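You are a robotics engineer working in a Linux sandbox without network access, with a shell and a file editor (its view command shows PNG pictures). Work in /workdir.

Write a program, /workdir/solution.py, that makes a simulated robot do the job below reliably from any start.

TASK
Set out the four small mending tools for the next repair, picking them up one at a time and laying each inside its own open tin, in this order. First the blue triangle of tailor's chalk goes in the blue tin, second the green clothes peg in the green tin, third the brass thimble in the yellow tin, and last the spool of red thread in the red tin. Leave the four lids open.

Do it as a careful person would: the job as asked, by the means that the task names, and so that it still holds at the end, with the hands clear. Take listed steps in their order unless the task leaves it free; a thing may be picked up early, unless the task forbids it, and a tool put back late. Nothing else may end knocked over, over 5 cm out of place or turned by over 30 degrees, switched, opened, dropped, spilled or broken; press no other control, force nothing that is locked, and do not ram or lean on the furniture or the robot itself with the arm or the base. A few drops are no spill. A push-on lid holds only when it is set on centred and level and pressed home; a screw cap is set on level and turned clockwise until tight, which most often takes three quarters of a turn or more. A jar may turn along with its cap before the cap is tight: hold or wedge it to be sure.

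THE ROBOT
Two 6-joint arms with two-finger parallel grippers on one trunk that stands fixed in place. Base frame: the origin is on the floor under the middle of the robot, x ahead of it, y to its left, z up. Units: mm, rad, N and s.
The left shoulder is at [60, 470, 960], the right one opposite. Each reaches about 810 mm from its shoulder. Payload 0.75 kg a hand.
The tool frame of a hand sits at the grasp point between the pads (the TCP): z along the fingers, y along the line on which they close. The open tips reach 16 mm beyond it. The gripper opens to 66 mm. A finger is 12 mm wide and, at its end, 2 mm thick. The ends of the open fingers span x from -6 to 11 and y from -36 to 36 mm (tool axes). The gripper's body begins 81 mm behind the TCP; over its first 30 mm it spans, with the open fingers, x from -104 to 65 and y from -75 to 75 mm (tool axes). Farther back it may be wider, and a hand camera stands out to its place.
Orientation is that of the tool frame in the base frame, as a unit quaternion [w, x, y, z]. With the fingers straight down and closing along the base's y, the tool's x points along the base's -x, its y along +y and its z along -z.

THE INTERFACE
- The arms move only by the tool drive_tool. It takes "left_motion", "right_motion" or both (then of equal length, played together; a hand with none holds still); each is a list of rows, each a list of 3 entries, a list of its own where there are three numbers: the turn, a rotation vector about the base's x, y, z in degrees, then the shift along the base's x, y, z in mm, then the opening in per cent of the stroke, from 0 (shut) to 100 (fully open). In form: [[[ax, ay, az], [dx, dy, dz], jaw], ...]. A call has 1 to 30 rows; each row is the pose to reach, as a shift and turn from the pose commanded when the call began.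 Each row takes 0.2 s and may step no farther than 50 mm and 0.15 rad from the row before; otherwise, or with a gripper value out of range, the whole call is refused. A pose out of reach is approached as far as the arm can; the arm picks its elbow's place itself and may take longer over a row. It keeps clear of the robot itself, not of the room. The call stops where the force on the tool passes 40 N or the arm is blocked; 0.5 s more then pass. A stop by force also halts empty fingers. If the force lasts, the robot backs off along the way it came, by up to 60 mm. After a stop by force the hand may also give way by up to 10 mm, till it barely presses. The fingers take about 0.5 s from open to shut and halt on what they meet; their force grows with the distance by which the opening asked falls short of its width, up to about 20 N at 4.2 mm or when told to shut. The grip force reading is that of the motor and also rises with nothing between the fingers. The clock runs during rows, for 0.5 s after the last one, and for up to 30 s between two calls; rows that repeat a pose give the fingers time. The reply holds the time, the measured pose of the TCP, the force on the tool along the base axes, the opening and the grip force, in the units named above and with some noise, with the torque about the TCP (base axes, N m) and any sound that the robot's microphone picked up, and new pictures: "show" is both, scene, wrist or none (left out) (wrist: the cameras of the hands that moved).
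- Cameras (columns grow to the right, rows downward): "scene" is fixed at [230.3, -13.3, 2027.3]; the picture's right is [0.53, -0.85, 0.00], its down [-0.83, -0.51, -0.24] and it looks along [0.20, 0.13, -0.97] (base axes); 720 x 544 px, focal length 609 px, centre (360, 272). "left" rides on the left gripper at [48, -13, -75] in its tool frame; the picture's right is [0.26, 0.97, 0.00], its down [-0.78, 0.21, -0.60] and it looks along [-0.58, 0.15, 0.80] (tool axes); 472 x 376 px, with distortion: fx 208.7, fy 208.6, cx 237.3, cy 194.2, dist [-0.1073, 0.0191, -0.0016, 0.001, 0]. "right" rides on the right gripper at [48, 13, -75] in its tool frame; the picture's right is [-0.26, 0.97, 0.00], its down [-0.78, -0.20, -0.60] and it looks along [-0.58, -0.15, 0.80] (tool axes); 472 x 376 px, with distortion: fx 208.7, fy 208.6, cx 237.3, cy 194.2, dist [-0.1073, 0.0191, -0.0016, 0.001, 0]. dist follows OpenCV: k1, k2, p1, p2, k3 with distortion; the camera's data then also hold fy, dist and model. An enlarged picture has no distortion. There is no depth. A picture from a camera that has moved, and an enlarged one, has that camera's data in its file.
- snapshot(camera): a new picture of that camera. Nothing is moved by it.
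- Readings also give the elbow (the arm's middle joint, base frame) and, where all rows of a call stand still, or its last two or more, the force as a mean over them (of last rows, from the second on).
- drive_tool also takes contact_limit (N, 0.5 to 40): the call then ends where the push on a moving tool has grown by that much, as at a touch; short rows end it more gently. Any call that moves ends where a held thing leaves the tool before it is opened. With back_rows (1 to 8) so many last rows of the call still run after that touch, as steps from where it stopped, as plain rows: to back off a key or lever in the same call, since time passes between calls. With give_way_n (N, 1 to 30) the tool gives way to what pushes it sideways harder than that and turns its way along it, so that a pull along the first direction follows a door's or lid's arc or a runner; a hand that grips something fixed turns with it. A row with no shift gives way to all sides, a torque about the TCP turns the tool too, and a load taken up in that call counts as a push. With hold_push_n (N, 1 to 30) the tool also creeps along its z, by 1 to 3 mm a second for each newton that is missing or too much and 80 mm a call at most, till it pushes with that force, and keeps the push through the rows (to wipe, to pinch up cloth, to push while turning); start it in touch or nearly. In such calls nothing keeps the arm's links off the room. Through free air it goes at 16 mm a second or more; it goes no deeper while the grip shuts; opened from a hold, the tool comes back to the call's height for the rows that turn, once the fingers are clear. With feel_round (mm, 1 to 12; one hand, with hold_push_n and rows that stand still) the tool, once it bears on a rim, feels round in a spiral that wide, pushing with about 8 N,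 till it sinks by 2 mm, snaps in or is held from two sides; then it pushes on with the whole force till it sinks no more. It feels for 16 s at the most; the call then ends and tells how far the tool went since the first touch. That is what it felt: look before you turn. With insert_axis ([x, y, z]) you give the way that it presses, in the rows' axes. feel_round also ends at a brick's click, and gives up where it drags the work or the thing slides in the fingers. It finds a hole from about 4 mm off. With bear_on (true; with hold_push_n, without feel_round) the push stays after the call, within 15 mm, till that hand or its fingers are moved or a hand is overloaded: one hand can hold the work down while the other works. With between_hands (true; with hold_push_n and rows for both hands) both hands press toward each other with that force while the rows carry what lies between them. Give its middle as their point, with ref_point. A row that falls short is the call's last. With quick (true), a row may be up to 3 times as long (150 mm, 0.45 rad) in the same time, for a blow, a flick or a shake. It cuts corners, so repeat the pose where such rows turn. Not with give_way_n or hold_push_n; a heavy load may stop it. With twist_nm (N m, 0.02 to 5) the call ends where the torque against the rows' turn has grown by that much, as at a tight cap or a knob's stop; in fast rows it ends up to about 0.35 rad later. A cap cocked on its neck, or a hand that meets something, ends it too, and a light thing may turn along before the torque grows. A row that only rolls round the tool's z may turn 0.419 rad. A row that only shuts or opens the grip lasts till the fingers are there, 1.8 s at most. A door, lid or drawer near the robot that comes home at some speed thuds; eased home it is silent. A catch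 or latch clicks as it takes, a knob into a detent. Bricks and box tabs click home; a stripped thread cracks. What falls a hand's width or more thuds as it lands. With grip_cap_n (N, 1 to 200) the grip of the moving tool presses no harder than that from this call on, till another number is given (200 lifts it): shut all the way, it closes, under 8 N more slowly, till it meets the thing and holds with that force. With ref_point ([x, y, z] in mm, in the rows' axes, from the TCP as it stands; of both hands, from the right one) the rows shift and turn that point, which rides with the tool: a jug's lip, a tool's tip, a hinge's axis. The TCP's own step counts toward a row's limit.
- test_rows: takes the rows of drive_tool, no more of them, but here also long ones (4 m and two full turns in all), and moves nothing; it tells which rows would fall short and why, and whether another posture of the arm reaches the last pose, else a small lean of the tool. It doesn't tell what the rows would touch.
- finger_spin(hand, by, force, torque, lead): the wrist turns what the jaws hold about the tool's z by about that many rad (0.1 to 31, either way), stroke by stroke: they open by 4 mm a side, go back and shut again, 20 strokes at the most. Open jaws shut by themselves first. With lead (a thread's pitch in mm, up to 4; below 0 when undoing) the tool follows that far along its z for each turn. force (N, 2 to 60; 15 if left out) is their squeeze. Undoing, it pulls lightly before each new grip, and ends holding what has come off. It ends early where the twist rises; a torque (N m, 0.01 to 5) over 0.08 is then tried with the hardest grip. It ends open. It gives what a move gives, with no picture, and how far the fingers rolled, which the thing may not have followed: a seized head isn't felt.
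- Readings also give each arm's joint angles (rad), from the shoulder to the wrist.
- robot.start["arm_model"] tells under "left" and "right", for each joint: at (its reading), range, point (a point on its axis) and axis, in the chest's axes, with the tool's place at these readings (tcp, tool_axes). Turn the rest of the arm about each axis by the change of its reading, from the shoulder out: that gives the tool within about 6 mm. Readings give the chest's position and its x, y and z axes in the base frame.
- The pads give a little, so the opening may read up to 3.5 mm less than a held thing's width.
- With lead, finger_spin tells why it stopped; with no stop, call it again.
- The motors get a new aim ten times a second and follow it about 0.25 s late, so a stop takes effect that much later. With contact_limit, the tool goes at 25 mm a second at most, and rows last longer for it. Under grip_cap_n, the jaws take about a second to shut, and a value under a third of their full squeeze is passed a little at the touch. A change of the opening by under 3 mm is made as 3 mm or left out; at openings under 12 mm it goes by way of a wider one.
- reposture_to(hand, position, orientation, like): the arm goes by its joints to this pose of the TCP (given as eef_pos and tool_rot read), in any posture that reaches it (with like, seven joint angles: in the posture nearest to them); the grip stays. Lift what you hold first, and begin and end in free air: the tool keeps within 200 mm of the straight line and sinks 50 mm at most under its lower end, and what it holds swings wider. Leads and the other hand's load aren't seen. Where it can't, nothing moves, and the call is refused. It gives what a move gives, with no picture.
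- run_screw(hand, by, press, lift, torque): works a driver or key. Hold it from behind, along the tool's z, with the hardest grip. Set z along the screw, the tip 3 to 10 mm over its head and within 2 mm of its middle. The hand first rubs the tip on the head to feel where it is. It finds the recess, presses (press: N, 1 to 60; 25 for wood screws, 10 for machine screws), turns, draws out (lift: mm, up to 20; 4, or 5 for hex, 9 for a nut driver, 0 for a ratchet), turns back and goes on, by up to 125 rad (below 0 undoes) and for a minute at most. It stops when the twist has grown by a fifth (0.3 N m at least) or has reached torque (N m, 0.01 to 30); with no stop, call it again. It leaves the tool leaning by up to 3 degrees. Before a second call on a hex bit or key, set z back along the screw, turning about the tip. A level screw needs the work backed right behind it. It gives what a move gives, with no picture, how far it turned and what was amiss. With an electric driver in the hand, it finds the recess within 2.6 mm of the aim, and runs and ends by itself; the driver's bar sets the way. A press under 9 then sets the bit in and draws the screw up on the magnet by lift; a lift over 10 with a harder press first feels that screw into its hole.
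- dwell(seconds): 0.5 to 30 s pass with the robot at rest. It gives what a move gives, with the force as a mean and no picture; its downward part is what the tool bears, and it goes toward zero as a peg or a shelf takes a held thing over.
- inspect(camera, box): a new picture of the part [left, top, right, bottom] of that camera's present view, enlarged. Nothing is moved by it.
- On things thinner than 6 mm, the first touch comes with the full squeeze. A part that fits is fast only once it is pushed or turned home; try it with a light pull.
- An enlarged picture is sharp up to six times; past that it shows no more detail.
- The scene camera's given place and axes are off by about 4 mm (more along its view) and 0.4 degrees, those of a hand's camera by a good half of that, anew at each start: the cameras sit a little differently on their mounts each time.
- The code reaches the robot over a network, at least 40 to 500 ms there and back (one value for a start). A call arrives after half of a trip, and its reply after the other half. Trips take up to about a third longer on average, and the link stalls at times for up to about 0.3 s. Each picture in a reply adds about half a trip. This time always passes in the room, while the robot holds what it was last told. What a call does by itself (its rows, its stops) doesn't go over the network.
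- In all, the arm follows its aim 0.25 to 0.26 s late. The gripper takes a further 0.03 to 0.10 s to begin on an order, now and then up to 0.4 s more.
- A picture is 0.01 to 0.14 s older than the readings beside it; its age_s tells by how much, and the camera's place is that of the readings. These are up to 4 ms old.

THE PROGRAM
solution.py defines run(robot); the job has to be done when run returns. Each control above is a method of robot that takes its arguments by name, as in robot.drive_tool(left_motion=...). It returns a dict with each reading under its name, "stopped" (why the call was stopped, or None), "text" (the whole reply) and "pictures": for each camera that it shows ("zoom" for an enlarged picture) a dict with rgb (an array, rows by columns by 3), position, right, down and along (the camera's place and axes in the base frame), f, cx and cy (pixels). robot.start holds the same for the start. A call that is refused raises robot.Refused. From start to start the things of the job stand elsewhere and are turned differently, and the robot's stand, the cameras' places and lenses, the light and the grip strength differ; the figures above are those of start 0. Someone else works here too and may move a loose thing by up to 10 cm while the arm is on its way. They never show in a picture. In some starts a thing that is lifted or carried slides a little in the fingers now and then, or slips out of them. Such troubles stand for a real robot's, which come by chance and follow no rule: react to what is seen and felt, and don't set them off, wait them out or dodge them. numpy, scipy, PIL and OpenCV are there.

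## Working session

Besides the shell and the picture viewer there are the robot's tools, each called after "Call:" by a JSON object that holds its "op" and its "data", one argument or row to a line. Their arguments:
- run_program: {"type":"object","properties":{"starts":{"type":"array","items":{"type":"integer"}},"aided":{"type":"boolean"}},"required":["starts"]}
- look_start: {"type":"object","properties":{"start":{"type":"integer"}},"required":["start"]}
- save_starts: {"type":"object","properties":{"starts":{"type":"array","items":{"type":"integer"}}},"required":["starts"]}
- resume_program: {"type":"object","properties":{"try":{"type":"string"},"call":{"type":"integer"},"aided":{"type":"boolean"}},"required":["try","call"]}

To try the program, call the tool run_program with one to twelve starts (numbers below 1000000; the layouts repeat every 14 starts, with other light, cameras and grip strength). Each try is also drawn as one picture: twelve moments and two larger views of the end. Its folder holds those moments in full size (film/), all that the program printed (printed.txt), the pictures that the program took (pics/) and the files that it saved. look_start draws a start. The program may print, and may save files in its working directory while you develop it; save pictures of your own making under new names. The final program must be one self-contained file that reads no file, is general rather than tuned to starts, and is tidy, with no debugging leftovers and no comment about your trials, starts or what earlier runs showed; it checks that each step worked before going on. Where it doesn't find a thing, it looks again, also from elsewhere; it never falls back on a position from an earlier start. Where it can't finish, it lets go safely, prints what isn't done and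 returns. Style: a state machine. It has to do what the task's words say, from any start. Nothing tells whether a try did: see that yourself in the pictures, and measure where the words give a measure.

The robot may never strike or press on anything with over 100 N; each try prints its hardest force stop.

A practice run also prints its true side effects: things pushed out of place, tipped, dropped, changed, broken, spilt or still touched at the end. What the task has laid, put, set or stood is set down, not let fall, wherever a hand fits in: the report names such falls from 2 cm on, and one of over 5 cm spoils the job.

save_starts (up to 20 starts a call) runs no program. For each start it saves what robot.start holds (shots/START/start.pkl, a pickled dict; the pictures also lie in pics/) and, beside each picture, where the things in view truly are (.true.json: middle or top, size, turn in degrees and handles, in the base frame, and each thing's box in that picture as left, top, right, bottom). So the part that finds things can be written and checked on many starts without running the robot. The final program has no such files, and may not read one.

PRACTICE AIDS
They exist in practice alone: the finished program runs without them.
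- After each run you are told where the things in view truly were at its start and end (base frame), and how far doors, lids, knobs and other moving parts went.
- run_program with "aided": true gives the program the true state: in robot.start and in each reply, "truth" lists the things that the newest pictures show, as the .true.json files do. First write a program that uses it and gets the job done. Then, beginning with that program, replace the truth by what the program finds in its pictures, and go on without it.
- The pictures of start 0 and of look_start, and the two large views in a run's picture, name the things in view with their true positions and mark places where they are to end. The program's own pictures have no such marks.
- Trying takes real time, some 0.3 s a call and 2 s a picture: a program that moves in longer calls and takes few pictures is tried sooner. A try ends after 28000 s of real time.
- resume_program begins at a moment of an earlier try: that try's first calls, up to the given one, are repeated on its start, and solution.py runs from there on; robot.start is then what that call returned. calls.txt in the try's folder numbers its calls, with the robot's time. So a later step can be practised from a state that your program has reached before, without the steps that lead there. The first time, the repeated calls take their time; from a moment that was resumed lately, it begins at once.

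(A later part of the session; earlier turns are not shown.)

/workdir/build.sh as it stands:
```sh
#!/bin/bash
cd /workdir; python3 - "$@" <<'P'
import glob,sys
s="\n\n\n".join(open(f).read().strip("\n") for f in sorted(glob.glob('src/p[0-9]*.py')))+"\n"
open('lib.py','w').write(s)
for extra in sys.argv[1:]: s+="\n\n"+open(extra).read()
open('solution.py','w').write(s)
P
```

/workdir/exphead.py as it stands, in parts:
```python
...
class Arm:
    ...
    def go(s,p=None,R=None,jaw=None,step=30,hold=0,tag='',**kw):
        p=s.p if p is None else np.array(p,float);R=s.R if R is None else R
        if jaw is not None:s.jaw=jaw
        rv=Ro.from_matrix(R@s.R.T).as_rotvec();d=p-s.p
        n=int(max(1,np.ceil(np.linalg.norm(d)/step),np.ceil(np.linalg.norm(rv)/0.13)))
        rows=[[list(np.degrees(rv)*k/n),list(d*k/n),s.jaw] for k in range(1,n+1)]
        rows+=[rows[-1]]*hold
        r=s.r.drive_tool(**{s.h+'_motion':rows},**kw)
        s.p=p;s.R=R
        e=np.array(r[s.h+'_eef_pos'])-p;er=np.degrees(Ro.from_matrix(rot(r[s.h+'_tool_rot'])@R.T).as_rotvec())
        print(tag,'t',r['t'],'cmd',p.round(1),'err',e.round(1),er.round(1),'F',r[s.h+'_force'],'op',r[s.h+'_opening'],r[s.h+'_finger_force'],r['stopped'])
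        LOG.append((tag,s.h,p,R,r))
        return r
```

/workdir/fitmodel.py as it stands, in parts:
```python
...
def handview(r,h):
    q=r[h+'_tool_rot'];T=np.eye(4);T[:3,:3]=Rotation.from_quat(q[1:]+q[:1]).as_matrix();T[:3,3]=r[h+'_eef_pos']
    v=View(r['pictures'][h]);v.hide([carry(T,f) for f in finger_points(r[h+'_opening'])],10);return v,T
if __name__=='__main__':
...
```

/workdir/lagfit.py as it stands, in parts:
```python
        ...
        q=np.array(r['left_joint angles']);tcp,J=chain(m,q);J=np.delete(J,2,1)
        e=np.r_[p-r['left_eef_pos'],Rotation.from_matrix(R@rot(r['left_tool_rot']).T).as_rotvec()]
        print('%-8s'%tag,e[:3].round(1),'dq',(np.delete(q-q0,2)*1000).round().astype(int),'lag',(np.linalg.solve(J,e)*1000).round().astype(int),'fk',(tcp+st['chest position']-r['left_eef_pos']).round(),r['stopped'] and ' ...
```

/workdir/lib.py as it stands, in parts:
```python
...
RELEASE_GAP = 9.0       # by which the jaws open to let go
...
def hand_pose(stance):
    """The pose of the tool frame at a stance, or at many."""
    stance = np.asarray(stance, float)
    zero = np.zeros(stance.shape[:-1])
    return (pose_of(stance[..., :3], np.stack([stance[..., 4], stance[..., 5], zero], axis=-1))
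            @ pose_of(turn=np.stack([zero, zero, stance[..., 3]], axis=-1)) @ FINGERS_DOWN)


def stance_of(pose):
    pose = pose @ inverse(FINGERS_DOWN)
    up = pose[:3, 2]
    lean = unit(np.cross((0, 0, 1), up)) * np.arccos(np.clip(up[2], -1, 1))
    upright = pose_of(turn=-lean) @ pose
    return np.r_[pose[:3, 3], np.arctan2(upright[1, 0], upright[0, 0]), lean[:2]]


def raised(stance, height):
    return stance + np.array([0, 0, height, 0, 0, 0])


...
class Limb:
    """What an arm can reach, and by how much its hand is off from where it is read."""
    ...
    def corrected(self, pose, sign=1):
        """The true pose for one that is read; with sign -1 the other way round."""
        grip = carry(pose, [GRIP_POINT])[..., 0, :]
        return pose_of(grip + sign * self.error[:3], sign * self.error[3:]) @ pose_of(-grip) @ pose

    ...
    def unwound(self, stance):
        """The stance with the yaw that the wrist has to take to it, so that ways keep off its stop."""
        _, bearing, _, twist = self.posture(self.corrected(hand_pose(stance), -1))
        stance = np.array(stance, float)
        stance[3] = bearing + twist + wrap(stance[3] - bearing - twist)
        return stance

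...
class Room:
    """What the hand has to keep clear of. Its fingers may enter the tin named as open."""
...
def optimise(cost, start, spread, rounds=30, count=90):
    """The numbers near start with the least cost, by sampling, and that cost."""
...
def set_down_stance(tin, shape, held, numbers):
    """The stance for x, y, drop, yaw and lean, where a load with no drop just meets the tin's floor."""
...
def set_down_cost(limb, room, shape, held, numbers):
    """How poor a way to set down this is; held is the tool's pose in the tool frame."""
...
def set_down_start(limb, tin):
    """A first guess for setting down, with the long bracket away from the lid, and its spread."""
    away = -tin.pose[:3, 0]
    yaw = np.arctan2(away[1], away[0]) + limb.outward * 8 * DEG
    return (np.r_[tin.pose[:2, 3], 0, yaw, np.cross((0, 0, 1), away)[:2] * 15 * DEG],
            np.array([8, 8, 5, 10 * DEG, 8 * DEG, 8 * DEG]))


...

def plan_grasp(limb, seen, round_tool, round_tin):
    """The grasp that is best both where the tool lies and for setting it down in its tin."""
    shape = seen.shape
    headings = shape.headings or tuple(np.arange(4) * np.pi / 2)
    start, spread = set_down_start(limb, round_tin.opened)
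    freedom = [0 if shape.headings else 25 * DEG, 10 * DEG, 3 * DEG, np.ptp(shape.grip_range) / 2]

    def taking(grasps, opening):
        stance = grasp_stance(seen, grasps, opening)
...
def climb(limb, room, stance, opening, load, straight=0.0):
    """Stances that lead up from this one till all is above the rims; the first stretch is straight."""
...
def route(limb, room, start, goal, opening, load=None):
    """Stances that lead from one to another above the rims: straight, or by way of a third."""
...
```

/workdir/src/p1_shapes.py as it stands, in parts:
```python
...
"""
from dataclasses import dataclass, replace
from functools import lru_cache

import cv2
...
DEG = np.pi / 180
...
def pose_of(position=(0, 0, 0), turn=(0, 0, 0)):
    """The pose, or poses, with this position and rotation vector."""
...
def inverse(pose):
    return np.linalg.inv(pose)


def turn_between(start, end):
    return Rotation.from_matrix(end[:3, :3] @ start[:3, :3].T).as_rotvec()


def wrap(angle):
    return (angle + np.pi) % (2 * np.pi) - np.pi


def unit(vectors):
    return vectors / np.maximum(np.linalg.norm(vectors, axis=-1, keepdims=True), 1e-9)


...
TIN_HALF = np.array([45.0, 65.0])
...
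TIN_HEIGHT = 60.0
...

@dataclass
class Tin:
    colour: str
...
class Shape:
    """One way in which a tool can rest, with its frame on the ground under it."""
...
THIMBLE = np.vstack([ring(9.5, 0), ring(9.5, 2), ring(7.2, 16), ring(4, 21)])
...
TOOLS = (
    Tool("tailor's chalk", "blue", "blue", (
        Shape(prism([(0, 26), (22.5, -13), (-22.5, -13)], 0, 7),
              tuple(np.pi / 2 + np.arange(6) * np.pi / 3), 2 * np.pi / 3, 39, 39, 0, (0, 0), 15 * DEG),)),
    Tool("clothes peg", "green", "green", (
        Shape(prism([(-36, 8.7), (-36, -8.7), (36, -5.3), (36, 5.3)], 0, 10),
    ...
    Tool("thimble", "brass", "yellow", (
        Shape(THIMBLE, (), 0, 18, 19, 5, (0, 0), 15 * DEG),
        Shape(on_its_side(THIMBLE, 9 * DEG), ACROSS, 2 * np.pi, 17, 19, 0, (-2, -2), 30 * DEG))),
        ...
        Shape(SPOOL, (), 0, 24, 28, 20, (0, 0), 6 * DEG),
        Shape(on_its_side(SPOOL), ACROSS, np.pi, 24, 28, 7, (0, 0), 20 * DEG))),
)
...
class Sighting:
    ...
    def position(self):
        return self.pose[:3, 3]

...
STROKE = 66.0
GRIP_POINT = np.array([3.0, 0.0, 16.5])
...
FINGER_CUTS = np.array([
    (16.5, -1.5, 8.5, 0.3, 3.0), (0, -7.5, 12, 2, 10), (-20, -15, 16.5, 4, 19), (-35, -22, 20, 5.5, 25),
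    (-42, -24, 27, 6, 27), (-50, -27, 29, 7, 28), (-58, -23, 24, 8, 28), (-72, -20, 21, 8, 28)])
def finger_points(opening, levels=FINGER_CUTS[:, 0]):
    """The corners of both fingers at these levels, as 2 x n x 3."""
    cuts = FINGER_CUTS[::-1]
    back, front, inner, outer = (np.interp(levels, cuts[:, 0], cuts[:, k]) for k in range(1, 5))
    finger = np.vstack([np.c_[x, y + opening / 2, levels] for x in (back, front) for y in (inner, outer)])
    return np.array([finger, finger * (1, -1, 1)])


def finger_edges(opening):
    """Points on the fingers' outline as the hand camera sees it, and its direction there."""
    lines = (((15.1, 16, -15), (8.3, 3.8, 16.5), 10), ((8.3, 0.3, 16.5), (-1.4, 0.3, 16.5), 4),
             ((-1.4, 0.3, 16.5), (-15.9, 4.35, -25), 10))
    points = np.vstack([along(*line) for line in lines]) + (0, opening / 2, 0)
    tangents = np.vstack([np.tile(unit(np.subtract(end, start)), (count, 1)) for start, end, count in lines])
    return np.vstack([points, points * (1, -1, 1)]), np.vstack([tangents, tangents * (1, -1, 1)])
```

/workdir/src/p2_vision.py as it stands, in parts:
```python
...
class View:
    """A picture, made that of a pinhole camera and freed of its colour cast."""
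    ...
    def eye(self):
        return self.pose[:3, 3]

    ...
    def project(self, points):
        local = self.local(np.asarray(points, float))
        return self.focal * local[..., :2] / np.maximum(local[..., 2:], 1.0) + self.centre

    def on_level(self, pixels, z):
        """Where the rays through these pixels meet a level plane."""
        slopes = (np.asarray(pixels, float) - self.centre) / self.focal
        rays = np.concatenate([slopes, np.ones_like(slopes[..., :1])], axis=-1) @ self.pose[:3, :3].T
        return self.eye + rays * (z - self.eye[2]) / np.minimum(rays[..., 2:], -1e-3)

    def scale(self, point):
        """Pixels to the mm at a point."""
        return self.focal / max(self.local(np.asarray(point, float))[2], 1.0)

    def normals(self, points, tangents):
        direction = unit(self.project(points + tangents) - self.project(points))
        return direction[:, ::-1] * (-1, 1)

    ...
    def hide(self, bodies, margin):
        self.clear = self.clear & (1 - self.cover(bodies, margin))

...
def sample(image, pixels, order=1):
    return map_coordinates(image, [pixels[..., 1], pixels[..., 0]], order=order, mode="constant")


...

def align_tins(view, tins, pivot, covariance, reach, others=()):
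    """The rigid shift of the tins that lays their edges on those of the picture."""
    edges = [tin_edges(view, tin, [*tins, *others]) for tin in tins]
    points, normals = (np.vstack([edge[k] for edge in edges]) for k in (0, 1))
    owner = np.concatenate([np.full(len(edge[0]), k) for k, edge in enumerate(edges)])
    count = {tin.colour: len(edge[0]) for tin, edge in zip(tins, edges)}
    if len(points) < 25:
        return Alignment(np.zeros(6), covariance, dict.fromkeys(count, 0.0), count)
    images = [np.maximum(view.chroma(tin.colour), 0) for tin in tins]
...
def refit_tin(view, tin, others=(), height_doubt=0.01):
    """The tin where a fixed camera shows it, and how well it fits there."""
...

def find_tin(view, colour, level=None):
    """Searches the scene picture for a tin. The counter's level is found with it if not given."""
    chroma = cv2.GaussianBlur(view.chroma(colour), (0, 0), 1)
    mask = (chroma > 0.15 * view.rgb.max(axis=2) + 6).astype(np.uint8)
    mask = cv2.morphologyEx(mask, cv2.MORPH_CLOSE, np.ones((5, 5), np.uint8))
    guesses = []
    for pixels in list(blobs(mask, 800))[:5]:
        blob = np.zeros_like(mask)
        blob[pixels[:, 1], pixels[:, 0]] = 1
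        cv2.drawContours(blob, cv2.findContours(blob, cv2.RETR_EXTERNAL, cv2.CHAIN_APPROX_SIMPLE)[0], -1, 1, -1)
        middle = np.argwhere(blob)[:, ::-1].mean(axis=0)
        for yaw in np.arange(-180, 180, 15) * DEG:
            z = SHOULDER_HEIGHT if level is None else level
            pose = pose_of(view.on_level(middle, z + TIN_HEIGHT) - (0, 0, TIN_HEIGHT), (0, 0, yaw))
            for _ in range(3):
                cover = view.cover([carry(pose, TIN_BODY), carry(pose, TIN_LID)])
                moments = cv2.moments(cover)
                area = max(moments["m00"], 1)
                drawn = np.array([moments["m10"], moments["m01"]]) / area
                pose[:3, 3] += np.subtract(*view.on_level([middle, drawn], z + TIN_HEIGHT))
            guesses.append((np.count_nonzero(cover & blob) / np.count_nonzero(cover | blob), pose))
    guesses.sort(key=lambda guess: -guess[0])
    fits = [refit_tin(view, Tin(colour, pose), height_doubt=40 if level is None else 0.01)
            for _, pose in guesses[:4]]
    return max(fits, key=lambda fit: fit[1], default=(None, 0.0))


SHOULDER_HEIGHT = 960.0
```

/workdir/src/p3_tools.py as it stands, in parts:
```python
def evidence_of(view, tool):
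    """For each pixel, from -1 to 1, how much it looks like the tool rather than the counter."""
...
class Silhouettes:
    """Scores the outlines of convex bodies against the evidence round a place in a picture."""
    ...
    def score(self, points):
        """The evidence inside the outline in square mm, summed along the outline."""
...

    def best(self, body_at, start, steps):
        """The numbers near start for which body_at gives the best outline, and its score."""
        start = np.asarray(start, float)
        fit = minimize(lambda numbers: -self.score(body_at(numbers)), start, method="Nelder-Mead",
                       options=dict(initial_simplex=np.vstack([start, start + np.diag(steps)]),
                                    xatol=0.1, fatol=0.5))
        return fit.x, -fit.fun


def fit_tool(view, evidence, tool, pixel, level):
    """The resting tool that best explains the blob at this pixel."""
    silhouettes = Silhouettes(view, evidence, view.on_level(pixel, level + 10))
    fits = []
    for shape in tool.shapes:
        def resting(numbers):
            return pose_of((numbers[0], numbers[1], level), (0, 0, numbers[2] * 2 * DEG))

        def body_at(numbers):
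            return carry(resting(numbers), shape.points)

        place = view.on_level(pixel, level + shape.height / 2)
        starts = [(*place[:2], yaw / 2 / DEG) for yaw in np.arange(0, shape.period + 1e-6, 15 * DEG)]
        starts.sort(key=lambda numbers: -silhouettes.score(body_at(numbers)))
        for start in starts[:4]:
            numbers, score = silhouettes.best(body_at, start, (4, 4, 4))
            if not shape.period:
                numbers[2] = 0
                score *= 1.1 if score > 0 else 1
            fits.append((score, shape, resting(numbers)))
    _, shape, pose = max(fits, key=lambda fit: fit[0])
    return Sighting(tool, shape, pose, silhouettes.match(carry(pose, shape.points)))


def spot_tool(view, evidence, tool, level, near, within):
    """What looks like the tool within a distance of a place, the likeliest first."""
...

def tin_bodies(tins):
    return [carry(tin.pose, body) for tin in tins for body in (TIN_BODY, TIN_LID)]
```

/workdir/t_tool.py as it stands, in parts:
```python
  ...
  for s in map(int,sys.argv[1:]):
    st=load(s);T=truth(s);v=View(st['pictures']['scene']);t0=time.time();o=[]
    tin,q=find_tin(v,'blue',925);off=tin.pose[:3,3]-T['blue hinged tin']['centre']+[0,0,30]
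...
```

```bash
cd /workdir && python3 - <<'E'
s=open('src/p1_shapes.py').read()
s=s.replace("Shape(THIMBLE, (), 0, 18, 19, 5,","Shape(THIMBLE, (), 0, 18, 19, 0,").replace("ACROSS, np.pi, 24, 28, 7,","ACROSS, np.pi, 24, 28, 0,")
s=s.replace('''def finger_edges(''','''def finger_bodies(opening):
    """Both fingers as a list of convex pieces."""
    levels = FINGER_CUTS[:, 0]
    return [piece for pair in zip(levels, levels[1:]) for piece in finger_points(opening, np.array(pair))]


def finger_edges(''')
open('src/p1_shapes.py','w').write(s)
s=open('src/p2_vision.py').read()
s=s.replace("\n\n\nSHOULDER_HEIGHT = 960.0\n","\n").replace("\n\n\nSHOULDER_HEIGHT = 960.0","\n")
s=s.replace('''def find_tin(view, colour, level=None):
    """Searches the scene picture for a tin. The counter's level is found with it if not given."""''','''def find_tin(view, colour, level, height_doubt=0.01):
    """Searches a picture for a tin that stands near this level; gives it and how well it fits."""''')
s=s.replace('''            z = SHOULDER_HEIGHT if level is None else level
''','').replace("on_level(middle, z + TIN_HEIGHT)","on_level(middle, level + TIN_HEIGHT)").replace("drawn], z + TIN_HEIGHT)","drawn], level + TIN_HEIGHT)")
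s=s.replace('''    fits = [refit_tin(view, Tin(colour, pose), height_doubt=40 if level is None else 0.01)
            for _, pose in guesses[:4]]''','''    fits = [refit_tin(view, Tin(colour, pose), (), height_doubt) for _, pose in guesses[:4]]''')
open('src/p2_vision.py','w').write(s)
s=open('src/p3_tools.py').read()
s=s.replace('''def tin_bodies(''','''def fit_held(view, evidence, shape, hand, held):
    """The pose in the tool frame of a held tool that may have slid or swung, and how well it fits."""
    silhouettes = Silhouettes(view, evidence, (hand @ held)[:3, 3])
    pads = GRIP_POINT - (0, 0, 4)

    def slid(numbers):
        return pose_of(pads + (numbers[0], 0, numbers[1]), (0, numbers[2] * 2 * DEG, 0)) @ pose_of(-pads) @ held

    def body_at(numbers):
        return carry(hand @ slid(numbers), shape.points)

    numbers, _ = silhouettes.best(body_at, (0, 0, 0), (3, 3, 3), stiffness=0.4)
    return slid(numbers), silhouettes.match(body_at(numbers))


def tin_bodies(''')
s=s.replace('''    def best(self, body_at, start, steps):''','''    def best(self, body_at, start, steps, stiffness=0.0):''')
s=s.replace('''        fit = minimize(lambda numbers: -self.score(body_at(numbers)), start, method="Nelder-Mead",
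''','''        fit = minimize(lambda numbers: stiffness * ((numbers - start) ** 2).sum() - self.score(body_at(numbers)),
                       start, method="Nelder-Mead",
''')
open('src/p3_tools.py','w').write(s)
E
cat > src/p5_arm.py <<'E'
# -------------------------------------------------------------------- arms

FAST, SLOW = 32.0, 12.0     # mm a row
ROW_TURN = 0.13
ROWS_PER_CALL = 20
JOINT_PLAY = 28.0           # of a vertical command, what friction swallows at a reversal at most
HAND_DOUBT = np.array([8, 8, 8, 3 * DEG, 3 * DEG, 3 * DEG])
MOUNT_SHIFTS = np.mgrid[-6:7, -6:7, -6:7].reshape(3, -1).T.astype(float)


class Setback(Exception):
    """A step did not work out."""


class Arm:
    """Moves a hand by its readings, and learns from its camera where it truly is."""

    def __init__(self, robot, side):
        self.robot, self.side = robot, side
        self.limb = Limb(robot.start, side)
        self.note(robot.start)
        self.jaw = self.opening
        self.slack = JOINT_PLAY
        self.doubt = np.diag(HAND_DOUBT ** 2)
        self.last_look = self.read
        view = View(robot.start["pictures"][side])
        self.camera = inverse(self.read) @ view.pose
        self.mount_votes = -0.002 * (MOUNT_SHIFTS ** 2).sum(axis=1)
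        self.check_mount(view)

    def note(self, reply):
        w, x, y, z = reply[f"{self.side}_tool_rot"]
        self.read = pose_of(reply[f"{self.side}_eef_pos"], Rotation.from_quat((x, y, z, w)).as_rotvec())
        self.opening = reply[f"{self.side}_opening"]

    @property
    def pose(self):
        return self.limb.corrected(self.read)

    @property
    def stance(self):
        return self.limb.unwound(stance_of(self.pose))

    def play(self, poses, origin):
        """One call through these poses, as changes from an origin."""
        rows = [[np.degrees(turn_between(origin, pose)).tolist(), (pose - origin)[:3, 3].tolist(),
                 float(np.clip(100 * self.jaw / STROKE, 0, 100))] for pose in poses]
        height = self.read[2, 3]
        try:
            reply = self.robot.drive_tool(**{f"{self.side}_motion": rows})
        except self.robot.Refused as refusal:
            raise Setback(f"a move was refused: {refusal}") from refusal
        self.note(reply)
        self.slack += (poses[-1] - origin)[2, 3] - (self.read[2, 3] - height)
        if reply["stopped"]:
            self.slack = JOINT_PLAY
            raise Setback(reply["stopped"])

    def set_jaws(self, opening):
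        self.jaw = opening
        self.play([self.read] * 3, self.read)

    def drive(self, stances, pace=SLOW):
        """Commands the way from where the hand is through these stances."""
        way, steps = [self.stance] + [self.limb.unwound(stance) for stance in stances], []
        for first, last in zip(way, way[1:]):
            turn = abs(last[3] - first[3]) + np.linalg.norm((last - first)[4:])
            count = int(max(np.linalg.norm((last - first)[:3]) / pace, turn / ROW_TURN)) + 1
            steps.extend(np.linspace(first, last, count + 1)[1:])
        poses = np.concatenate([[self.read], self.limb.corrected(hand_pose(steps), -1)])
        for first in range(0, len(steps), ROWS_PER_CALL):
            self.play(poses[first + 1:first + 1 + ROWS_PER_CALL], poses[first])
        if len(steps) > 3:
            self.slack = min(max(self.slack, 0) + 8, JOINT_PLAY)

    def go(self, stances, pace=SLOW, tolerance=4.0):
        """Drives, then adds what is missing till the hand is at the last stance."""
        goal = self.limb.unwound(stances[-1])
        self.drive(stances, pace)
        for _ in range(5):
            miss = goal - self.stance
            if max(np.linalg.norm(miss[:3]), np.abs(miss[3:]).max() / DEG * 1.5) < tolerance:
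                return
            self.drive([goal])
        if np.linalg.norm((goal - self.stance)[:3]) > tolerance + 10:
            raise Setback("the hand falls short of its place")

    def centre(self, goal, tolerance):
        """Brings the grip point over a place, at the height and turn that the hand has."""
        for attempt in range(8):
            stance = self.stance
            miss = goal[:2] - stance[:2]
            if np.linalg.norm(miss) < tolerance:
                return
            stance[:2] += miss * (1.3 if attempt else 1)
            self.drive([stance])

    def sink(self, stances, step):
        """Goes down through stances in steps; tells whether it came to the last one unhindered."""
        way = np.array([self.stance] + [self.limb.unwound(stance) for stance in stances])
        way = way[np.r_[True, way[1:, 2] < way[0, 2]]][::-1]
        while (height := self.stance[2]) > way[0, 2] + 1:
            goal = np.array([np.interp(height - step, way[:, 2], column) for column in way.T])
            goal[2] = min(goal[2], height - 2)
            self.drive([goal])
            progress = (height - self.stance[2]) / (height - goal[2])
            if progress > 0.6:
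                self.slack = 0
            elif progress < 0.3 and self.slack < -2 or self.slack < -JOINT_PLAY / 2:
                return False
        return True

    def touch_down(self, stance):
        """Goes down till the hand rests on something near the height of a stance, and eases off."""
        if not self.sink([raised(stance, 6)], 8) or self.sink([stance, raised(stance, -14)], 2.5):
            raise Setback("nothing was felt at the expected height")
        self.drive([raised(self.stance, 0.5 - self.slack)])

    def rise(self, stances):
        """Goes up through stances, with the joints' play taken up on the way to the first."""
        self.go(stances[:1])
        if len(stances) > 1:
            self.go(stances[1:], tolerance=6)

    def check_mount(self, view):
        """Finds how the camera sits on the hand from the outline of the fingers."""
        brightness = np.log(cv2.GaussianBlur(view.rgb.mean(axis=2), (0, 0), 0.8) + 12)
        hand = view.pose @ inverse(self.camera)
        points, tangents = finger_edges(self.opening)
        across = 1.5 * view.normals(carry(hand, points), tangents @ hand[:3, :3].T)
        pixels = view.project(carry(hand, points - MOUNT_SHIFTS[:, None]))
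        steps = np.abs(sample(brightness, pixels + across) - sample(brightness, pixels - across))
        self.mount_votes = self.mount_votes + np.tanh(steps / 0.3).mean(axis=1)

    def aim(self, view):
        """Gives a view of this hand's camera the pose that is now thought true."""
        weights = np.exp((self.mount_votes - self.mount_votes.max()) / 0.03)
        view.pose = self.pose @ pose_of(weights @ MOUNT_SHIFTS / weights.sum()) @ self.camera

    def look(self, empty=True):
        view = View(self.robot.snapshot(camera=self.side)["pictures"][self.side])
        self.read = view.pose @ inverse(self.camera)
        if empty:
            self.check_mount(view)
        self.aim(view)
        view.hide([carry(self.pose, body) for body in finger_bodies(self.opening)], 2)
        travel = np.linalg.norm((self.read - self.last_look)[:3, 3])
        turn = np.linalg.norm(turn_between(self.last_look, self.read))
        drift = np.minimum(0.06 + travel / 400 + turn / 4, 0.8)
        self.doubt = self.doubt + np.diag((drift * HAND_DOUBT) ** 2)
        self.last_look = self.read
        return view

    def weigh(self, slopes, miss, noise):
        """Corrects the hand's error by a miss that grows with it at these slopes."""
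        spread = slopes @ self.doubt @ slopes.T + noise ** 2 * np.eye(len(miss))
        gain = self.doubt @ slopes.T @ np.linalg.inv(spread)
        self.limb.error = self.limb.error + gain @ miss
        self.doubt = self.doubt - gain @ slopes @ self.doubt

    def error_slopes(self, point):
        """How a point that rides with the hand moves with the hand's error."""
        return np.hstack([np.eye(3), np.cross(np.eye(3), point - self.stance[:3]).T])

    def learn_from_tins(self, view, tins):
        """Corrects the hand by the tins in view; gives the colours of those that fit."""
        for _ in range(2):
            fit = align_tins(view, tins, self.stance[:3], self.doubt, 20)
            fitting = [tin for tin in tins if fit.count[tin.colour] >= 20 and fit.found[tin.colour] > 0.45]
            if not fitting:
                return []
            if all(tin in fitting or fit.count[tin.colour] < 20 for tin in tins):
                break
            tins = fitting
        self.limb.error = self.limb.error - fit.shift
        self.doubt = fit.covariance
        self.aim(view)
        return [tin.colour for tin in fitting]

    def learn_from_tool(self, view, seen, known):
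        """Corrects the hand by a tool whose place is known; tells whether the two places agree."""
        middle = seen.position + (0, 0, seen.shape.height / 2)
        ray = middle - view.eye
        slopes = np.c_[np.eye(2), -ray[:2] / ray[2]] @ self.error_slopes(middle)
        miss = (known.position - seen.position)[:2]
        if miss @ np.linalg.solve(slopes @ self.doubt @ slopes.T + 9 * np.eye(2), miss) > 12:
            return False
        self.weigh(slopes, miss, 2.5)
        self.aim(view)
        return True

    def learn_from_touch(self, level):
        tips = carry(self.pose, finger_points(self.opening, FINGER_CUTS[:1, 0]).reshape(-1, 3))
        tip = tips[tips[:, 2].argmin()]
        self.doubt[2, 2] += 9
        self.weigh(self.error_slopes(tip)[2:], np.array([level - tip[2]]), 0.3)
E
sed -i 's/^@dataclass\nclass Tin:/X/' src/p1_shapes.py
python3 - <<'E'
s=open('/workdir/src/p1_shapes.py').read()
s=s.replace("@dataclass\nclass Tin:","@dataclass(eq=False)\nclass Tin:").replace("from dataclasses import dataclass, replace\n","from dataclasses import dataclass\nfrom enum import Enum, auto\n")
open('/workdir/src/p1_shapes.py','w').write(s)
E
cat > src/p6_job.py <<'E'
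# ----------------------------------------------------------------- the job

GOOD_TIN = 0.55
GOOD_MATCH = 0.65
ATTEMPTS = 6


class Bench:
    """The counter's level, the tins and the tools, as the scene camera shows them."""

    def __init__(self, robot):
        self.robot = robot
        self.level = None
        self.tins = {}
        self.sightings = {}
        self.view = None

    def survey(self):
        """Takes a new picture and finds the tins in it."""
        self.view = View(self.robot.snapshot(camera="scene")["pictures"]["scene"])
        if self.level is None:
            fits = [find_tin(self.view, tool.tin, self.robot.start["chest position"][2], 40) for tool in TOOLS]
            levels = [tin.pose[2, 3] for tin, quality in fits if quality > GOOD_TIN]
            if not levels:
                return
            self.level = float(np.median(levels))
        for colour in (tool.tin for tool in TOOLS):
            tin, quality = self.tins.pop(colour, None), 0.0
            if tin is not None:
                tin, quality = refit_tin(self.view, tin, self.tins.values())
            if quality < GOOD_TIN:
                tin, quality = find_tin(self.view, colour, self.level)
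            if quality >= GOOD_TIN:
                self.tins[colour] = tin

    def zoom(self, place, radius):
        """An enlarged view round a place."""
        size = np.array(self.view.clear.shape[::-1])
        half = radius * self.view.scale(place) * size / size[1]
        middle = np.clip(self.view.project(place), half, size - half)
        box = np.round(np.r_[middle - half, middle + half]).astype(int).tolist()
        return View(self.robot.inspect(camera="scene", box=box)["pictures"]["zoom"])

    def spot(self, tool):
        """What may be the tool on the counter, the likeliest first."""
        self.view.hide(tin_bodies(self.tins.values()), 2)
        tin = self.tins[tool.tin]
        found = spot_tool(self.view, evidence_of(self.view, tool), tool, self.level, tin.pose[:3, 3], 600)
        behind = [carry(inverse(tin.pose), [seen.position])[0, 0] > TIN_HALF[0] for seen in found]
        return [seen for _, seen in sorted(zip(behind, found), key=lambda pair: pair[0]) if seen.match > 0.4]

    def locate(self, tool):
        """The tool on the counter, confirmed in an enlarged view, or None."""
        for rough in self.spot(tool)[:3]:
            view = self.zoom(rough.position, 80)
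            view.hide(tin_bodies(self.tins.values()), 4)
            middle = view.project(rough.position + (0, 0, rough.shape.height / 2))
            seen = fit_tool(view, evidence_of(view, tool), tool, middle, self.level)
            if seen.match > GOOD_MATCH:
                return seen
        return None

    def room(self, but, opened=None):
        things = [seen for tool, seen in self.sightings.items() if tool is not but]
        return Room(self.level, list(self.tins.values()), things, opened)


class State(Enum):
    SURVEY = auto()
    APPROACH = auto()
    GRIP = auto()
    LIFT = auto()
    CARRY = auto()
    SET_DOWN = auto()
    RELEASE = auto()
    RECOVER = auto()
    END = auto()


class Job:
    """The state machine. Each state's method gives the next state or raises a Setback."""

    def __init__(self, robot):
        self.arms = [Arm(robot, side) for side in ("left", "right")]
        self.bench = Bench(robot)
        self.waiting = list(TOOLS)
        self.attempts = dict.fromkeys(TOOLS, 0)
        self.undone = []
        self.arm = self.seen = self.plan = self.held = self.way = None

    @property
    def tool(self):
        return self.waiting[0]

    @property
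    def tin(self):
        return self.bench.tins[self.tool.tin]

    @property
    def load(self):
        return carry(self.held, self.seen.shape.points)

    def run(self):
        state = State.SURVEY
        while state is not State.END:
            try:
                state = getattr(self, state.name.lower())()
            except Setback as setback:
                print(f"{state.name}: {setback}")
                state = State.RECOVER
        for line in self.undone:
            print("Not done:", line)

    def park(self, arm):
        """Brings a hand that is above the rims to its side, out of the scene camera's view."""
        rest = np.r_[arm.limb.shoulder + (220, 90 * arm.limb.outward, 190), 0, 0, 0]
        stance = arm.stance
        if np.linalg.norm((rest - stance)[:3]) < 40:
            return
        away = stance[:2] - arm.limb.shoulder[:2]
        high = np.r_[stance[:2] - unit(away) * max(np.linalg.norm(away) - 470, 0), max(stance[2], rest[2] - 30),
                     stance[3], 0, 0]
        arm.go([high, rest], FAST, 30)

    def survey(self):
        for arm in self.arms:
            self.park(arm)
        self.bench.survey()
        if not self.waiting:
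            return State.END
        self.attempts[self.tool] += 1
        if self.attempts[self.tool] > ATTEMPTS:
            self.undone.append(self.tool.name)
            self.waiting.pop(0)
            return State.SURVEY
        self.bench.sightings = {tool: found[0] for tool in self.waiting if (found := self.bench.spot(tool))}
        self.seen = self.bench.locate(self.tool)
        if self.seen is None:
            raise Setback("not found")
        rooms = self.bench.room(self.tool), self.bench.room(self.tool, self.tin)
        self.arm, self.plan = min(((arm, plan_grasp(arm.limb, self.seen, *rooms)) for arm in self.arms),
                                  key=lambda choice: choice[1].cost)
        return State.APPROACH

    def sight_tool(self):
        """Looks at the tool with the hand's camera, and gives it as seen from the corrected hand."""
        arm, known, tins = self.arm, self.seen, list(self.bench.tins.values())
        view = arm.look()
        arm.learn_from_tins(view, tins)
        view.hide(tin_bodies(tins), 4)
        evidence = evidence_of(view, self.tool)
        level = known.position[2]
        found = spot_tool(view, evidence, self.tool, level, known.position, 50)
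        if not found or found[0].match < GOOD_MATCH or found[0].shape is not known.shape:
            raise Setback("the tool is not where it was")
        pixel = view.project(found[0].position + (0, 0, known.shape.height / 2))
        if not arm.learn_from_tool(view, found[0], known):
            raise Setback("the tool has been moved")
        seen = fit_tool(view, evidence, self.tool, pixel, level)
        if known.shape.period:
            turns = np.round((known.yaw - seen.yaw) / known.shape.period)
            seen.pose = seen.pose @ pose_of(turn=(0, 0, turns * known.shape.period))
            if abs(wrap(known.yaw - seen.yaw)) > 15 * DEG:
                raise Setback("the tool has been turned")
        return seen

    def way_up(self, stance, load=None):
        shape = self.seen.shape
        return climb(self.arm.limb, self.bench.room(self.tool), stance, self.plan.opening, load,
                     shape.height + 10 - shape.grip_height)

    def approach(self):
        arm, plan, room = self.arm, self.plan, self.bench.room(self.tool)
        facing = self.tin.pose[:3, 0]
        lookout = np.r_[self.seen.position - 45 * facing + (0, 0, 115), np.arctan2(facing[1], facing[0]), 0, 0]
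        arm.jaw = STROKE
        arm.go([raised(lookout, arm.stance[2] - lookout[2] - 30), lookout], FAST, 20)
        way = self.way_up(plan.stance(self.sight_tool()))
        arm.jaw = plan.opening
        arm.go(route(arm.limb, room, arm.stance, raised(way[-1], 12), plan.opening), FAST, 12)
        way = self.way_up(plan.stance(self.sight_tool()))
        if not arm.sink(way[:0:-1], 12):
            raise Setback("the hand met something on its way down")
        return State.GRIP

    def grip(self):
        arm, plan, shape = self.arm, self.plan, self.seen.shape
        seen = self.sight_tool()
        for _ in range(3):
            stance = plan.stance(seen)
            arm.centre(stance, 2.5)
            if shape.grip_height:
                if not arm.sink([stance], 8):
                    raise Setback("the hand met something on its way down")
            else:
                arm.touch_down(stance)
                arm.learn_from_touch(seen.position[2])
            seen = self.sight_tool()
            ideal = inverse(hand_pose(plan.stance(seen))) @ seen.pose
            actual = inverse(arm.pose) @ seen.pose
            miss = (actual - ideal)[:3, 3]
            if abs(miss[0]) < 2 and abs(miss[1]) < 4:
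                break
        self.held = pose_of(miss * (1, 0, 1)) @ ideal
        arm.set_jaws(0)
        if not -6 < arm.opening - shape.width < 4:
            self.held = None
            raise Setback("the jaws did not close on the tool as planned")
        return State.LIFT

    def check_hold(self):
        if self.arm.opening < self.seen.shape.width / 2:
            raise Setback("the tool has slipped out")

    def lift(self):
        self.arm.rise(self.way_up(self.arm.stance, self.load)[1:])
        self.check_hold()
        return State.CARRY

    def plan_set_down(self):
        limb, room, shape = self.arm.limb, self.bench.room(self.tool, self.tin), self.seen.shape
        numbers, _ = optimise(lambda numbers: set_down_cost(limb, room, shape, self.held, numbers),
                              self.plan.set_down, set_down_start(limb, self.tin)[1] / 2)
        self.way = climb(limb, room, set_down_stance(self.tin, shape, self.held, numbers),
                         shape.span + RELEASE_GAP, self.load)

    def carry(self):
        arm, shape, room = self.arm, self.seen.shape, self.bench.room(self.tool)
        self.plan_set_down()
        doorstep = raised(self.way[-1], 10)
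        doorstep[:3] -= 100 * self.tin.pose[:3, 0]
        arm.go(route(arm.limb, room, arm.stance, doorstep, shape.width, self.load), FAST, 10)
        self.check_hold()
        view = arm.look(empty=False)
        held, match = fit_held(view, evidence_of(view, self.tool), shape, arm.pose, self.held)
        if match > GOOD_MATCH:
            self.held = held
            self.plan_set_down()
        arm.go([raised(self.way[-1], 10)], FAST, 8)
        return State.SET_DOWN

    def sight_tin(self):
        self.check_hold()
        view = self.arm.look(empty=False)
        view.hide([carry(self.arm.pose, self.load)], 8)
        if self.tin.colour not in self.arm.learn_from_tins(view, list(self.bench.tins.values())):
            raise Setback("the tin is not where it was")

    def set_down(self):
        arm = self.arm
        self.sight_tin()
        arm.centre(self.way[-1], 3)
        if not arm.sink([self.way[-1], (self.way[-1] + self.way[-2]) / 2], 12):
            raise Setback("the hand met something above the tin")
        self.sight_tin()
        arm.centre((self.way[-1] + self.way[-2]) / 2, 2)
        if not arm.sink(self.way[-2:0:-1], 10):
            raise Setback("the hand met something in the tin")
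        arm.touch_down(self.way[0])
        self.check_hold()
        return State.RELEASE

    def release(self):
        arm = self.arm
        arm.set_jaws(self.seen.shape.span + RELEASE_GAP)
        self.held = None
        arm.rise(climb(arm.limb, self.bench.room(self.tool, self.tin), arm.stance, arm.jaw, None, 8)[1:])
        arm.look()
        self.park(arm)
        self.bench.zoom(self.tin.pose[:3, 3], 90)
        self.waiting.pop(0)
        return State.SURVEY

    def recover(self):
        arm = self.arm
        if arm is not None:
            if self.held is None:
                arm.set_jaws(self.plan.opening)
            arm.rise([raised(arm.stance, 20), raised(arm.stance, 70)])
        self.held = None
        return State.SURVEY


def run(robot):
    Job(robot).run()
E
cat > dbg.py <<'E'
# ---- development only: records calls and what the program thought
import pickle, time, traceback
_plain_run = run
TRACE = []
def _t(*a): TRACE.append(' '.join(str(x) for x in a))
def _f(q): return '[%.1f %.1f %.1f y%.1f l%.1f,%.1f]' % (*q[:3], *np.degrees(q[3:]))
def _e(e): return '[%.1f %.1f %.1f | %.1f %.1f %.1f]' % (*e[:3], *np.degrees(e[3:]))
def _pack(reply):
    r = {k: v for k, v in reply.items() if k not in ('pictures',)}
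    r['pictures'] = {k: dict(p, rgb=cv2.imencode('.jpg', np.ascontiguousarray(p['rgb']), [cv2.IMWRITE_JPEG_QUALITY, 97, cv2.IMWRITE_JPEG_SAMPLING_FACTOR, cv2.IMWRITE_JPEG_SAMPLING_FACTOR_444])[1]) for k, p in (reply.get('pictures') or {}).items()}
    return r
class _Rec:
    def __init__(s, robot): s.r = robot; s.start = robot.start; s.Refused = robot.Refused; s.log = [('start', {}, _pack(robot.start))]
    def __getattr__(s, name):
        def call(**kw):
            reply = getattr(s.r, name)(**kw); s.log.append((name, kw, _pack(reply))); n = len(s.log) - 1
            if name == 'drive_tool':
                for h in ('left', 'right'):
                    if h + '_motion' in kw:
                        m = kw[h + '_motion']
                        _t(' ', n, h[0], 't%.0f' % reply['t'], len(m), np.round(m[-1][0], 1).tolist(), np.round(m[-1][1], 1).tolist(), '->', reply[h + '_eef_pos'], 'F', reply[h + '_force'], 'o', reply[h + '_opening'], reply['stopped'] or '')
            else: _t(' ', n, name, kw)
            return reply
        return call
NOTES = []
def _wrap(owner, name, say):
    f = owner[name] if isinstance(owner, dict) else getattr(owner, name)
    def g(*a, **k):
        try: r = f(*a, **k)
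        except Setback as s: _t('!!', name, s); raise
        say(r, *a, **k); return r
    if isinstance(owner, dict): owner[name] = g
    else: setattr(owner, name, g)
def _n(): return len(_REC.log) - 1
def _s(s): return 'None' if s is None else '%s#%d (%.1f %.1f %.1f) y%.0f m%.2f' % (s.tool.look, s.tool.shapes.index(s.shape), *s.position, s.yaw / DEG, s.match)
def _draw(kind, view, bodies): NOTES.append((_n(), kind, view.pose.copy(), [np.asarray(b) for b in bodies]))
def _tins(r, arm, view, tins):
    w = np.exp((arm.mount_votes - arm.mount_votes.max()) / 0.03)
    _t('tins', r, 'err', _e(arm.limb.error), 'sd', _e(np.sqrt(np.diag(arm.doubt))), 'mount', (w @ MOUNT_SHIFTS / w.sum()).round(1), 'at', _f(arm.stance))
    _draw('tins', view, tin_bodies(tins)); _draw('fingers', view, [carry(arm.pose, b) for b in finger_bodies(arm.opening)])
_wrap(Arm, 'learn_from_tins', _tins)
_wrap(globals(), 'align_tins', lambda r, view, tins, *a, **k: len(tins) > 1 and _t('  align', {c[0]: (r.count[c], round(r.found[c], 2)) for c in r.count if r.count[c]}))
_wrap(Arm, 'learn_from_tool', lambda r, arm, view, seen, known: _t('tool', r, _s(seen), 'miss', (seen.position - known.position).round(1), 'err', _e(arm.limb.error)))
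_wrap(Arm, 'learn_from_touch', lambda r, arm, level: _t('touch err', _e(arm.limb.error)))
_wrap(Arm, 'touch_down', lambda r, arm, stance: _t('touched; off by', _f(arm.stance - arm.limb.unwound(stance))))
_wrap(globals(), 'fit_tool', lambda r, view, *a, **k: _draw('tool', view, [carry(r.pose, r.shape.points)]))
def _held(r, view, ev, shape, hand, held):
    _t('held shift', (r[0] - held)[:3, 3].round(1), 'turn', np.degrees(turn_between(held, r[0])).round(1), 'm%.2f' % r[1]); _draw('tool', view, [carry(hand @ r[0], shape.points)]); _draw('prior', view, [carry(hand @ held, shape.points)])
_wrap(globals(), 'fit_held', _held)
_wrap(Bench, 'locate', lambda r, b, *a: _t('locate', _s(r)))
_wrap(Bench, 'survey', lambda r, b: _t('level', b.level, {c[0]: (*t.pose[:2, 3].round(1).tolist(), round(np.degrees(np.arctan2(t.pose[1, 0], t.pose[0, 0])), 1)) for c, t in b.tins.items()}))
_wrap(globals(), 'plan_grasp', lambda r, limb, *a: _t('plan', limb.outward, 'c%.0f' % r.cost, np.degrees(r.grasp[:3]).round(), r.grasp[3].round(), r.opening, _f(r.set_down)))
_wrap(Job, 'sight_tool', lambda r, j: _t('sight', _s(r), 'in hand', (inverse(j.arm.pose) @ r.pose - inverse(hand_pose(j.plan.stance(r))) @ r.pose)[:3, 3].round(1)))
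for _st in State:
    if _st is not State.END: _wrap(Job, _st.name.lower(), lambda r, j, _st=_st: _t('==', _st.name, '->', r.name))
def run(robot):
    global _REC
    _REC = _Rec(robot); t0 = time.process_time()
    try: _plain_run(_REC)
    except Exception: print(traceback.format_exc()[-900:]); _t(traceback.format_exc())
    finally:
        print('calls', len(_REC.log), 'cpu %.0f' % (time.process_time() - t0))
        pickle.dump((_REC.log, NOTES), open('log.pkl', 'wb')); open('trace.txt', 'w').write('\n'.join(TRACE) + '\n')
E
./build.sh dbg.py && python3 -c "import solution"
```

```text
(no output)
```

Call:
{"op": "run_program", "data": {
  "starts": [3],
  "aided": true
}}

```text
start 3: the program ran to its end; ended at 498 s after 330 calls; force stops 0; side effects: peg was dropped, not set down; picture: runs/006_start3/film.png
truly, at the start (base frame, mm): tailors chalk middle [295.0, 253.0, 928.0], turned 160.0 degrees; blue hinged tin top [435.0, 260.0, 929.0], turned -90.0 degrees; clothes peg middle [306.0, 90.0, 930.0], turned -173.0 degrees; green hinged tin top [435.0, 100.0, 929.0], turned -90.0 degrees; thimble middle [325.0, -50.0, 935.0], turned -90.0 degrees; yellow hinged tin top [435.0, -60.0, 929.0], turned -90.0 degrees; thread spool middle [325.0, -180.0, 947.0], turned -90.0 degrees; red hinged tin top [435.0, -220.0, 929.0], turned -90.0 degrees; peg leg ag middle [307.0, 98.0, 930.0], turned to -0.0 degrees (shut 0.0, open 17.0); green hinged tin lid middle [497.0, 100.0, 1031.0], turned to 105.0 degrees (shut 0.0, open 105.0); yellow hinged tin lid middle [497.0, -60.0, 1031.0], turned to 105.0 degrees (shut 0.0, open 105.0); green hinged tin middle [435.0, 100.0, 955.0], turned -90.0 degrees; red hinged tin lid middle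 [497.0, -220.0, 1031.0], turned to 105.0 degrees (shut 0.0, open 105.0); yellow hinged tin middle [435.0, -60.0, 955.0], turned -90.0 degrees; red hinged tin middle [435.0, -220.0, 955.0], turned -90.0 degrees; blue hinged tin lid middle [497.0, 260.0, 1031.0], turned to 105.0 degrees (shut 0.0, open 105.0)
truly, at the end (base frame, mm): tailors chalk middle [436.0, 255.0, 932.0], turned 123.0 degrees; blue hinged tin top [434.0, 259.0, 929.0], turned -90.0 degrees; clothes peg middle [299.0, 534.0, 930.0], turned 153.0 degrees; green hinged tin top [435.0, 100.0, 929.0], turned -90.0 degrees; thimble middle [325.0, -50.0, 935.0], turned -90.0 degrees; yellow hinged tin top [435.0, -60.0, 929.0], turned -90.0 degrees; thread spool middle [325.0, -180.0, 947.0], turned -90.0 degrees; red hinged tin top [435.0, -220.0, 929.0], turned -90.0 degrees; peg leg ag middle [297.0, 525.0, 930.0], turned to -0.0 degrees (shut 0.0, open 17.0); blue hinged tin lid middle [496.0, 259.0, 1031.0], turned to 105.0 degrees (shut 0.0, open 105.0); card laundry ticket middle [560.0, 410.0, 925.0], turned -90.0 degrees; yellow duster middle [432.0, -812.0, 926.0], its own corners [[314.0, -731.0, 926.0], [349.0, -925.0, 926.0], [545.0, -890.0, 926.0], [509.0, -696.0, 926.0]], 100% lying open; blue hinged tin middle [434.0, 259.0, 955.0], turned -90.0 degrees; measuring jug middle [610.0, -687.0, 983.0], turned -120.0 degrees; red hinged tin lid middle [497.0, -220.0, 1031.0], turned to 105.0 degrees (shut 0.0, open 105.0); red hinged tin middle [435.0, -220.0, 955.0], turned -90.0 degrees
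truly, parts that move: peg leg ag turns from 0 (shut) to 17 (open) degrees: -0 at the start, -0 to -0 on the way, -0 at the end; green hinged tin lid turns from 0 (shut) to 105 (open) degrees: 105 at the start, 105 to 105 on the way, 105 at the end; yellow hinged tin lid turns from 0 (shut) to 105 (open) degrees: 105 at the start, 105 to 105 on the way, 105 at the end; red hinged tin lid turns from 0 (shut) to 105 (open) degrees: 105 at the start, 105 to 105 on the way, 105 at the end; blue hinged tin lid turns from 0 (shut) to 105 (open) degrees: 105 at the start, 105 to 105 on the way, 105 at the end; peg leg cj turns from 0 (shut) to 17 (open) degrees: -0 at the start, -0 to -0 on the way, -0 at the end; peg leg cm turns from 0 (shut) to 17 (open) degrees: -0 at the start, -0 to -0 on the way, -0 at the end
SET_DOWN: the hand met something in the tin
SURVEY: not found
SURVEY: not found
SURVEY: not found
SURVEY: not found
SURVEY: not found
APPROACH: the tool is not where it was
APPROACH: the tool is not where it was
APPROACH: the tool is not where it was
APPROACH: the tool is not where it was
APPROACH: the tool is not where it was
APPROACH: the tool is not where it was
GRIP: the hand met something on its way down
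APPROACH: the hand met something on its way down
GRIP: the hand met something on its way down
APPROACH: the hand met something on its way down
GRIP: the hand met something on its way down
GRIP: the hand met something on its way down
Not done: clothes peg
Not done: thimble
Not done: thread spool
calls 331 cpu 65
```

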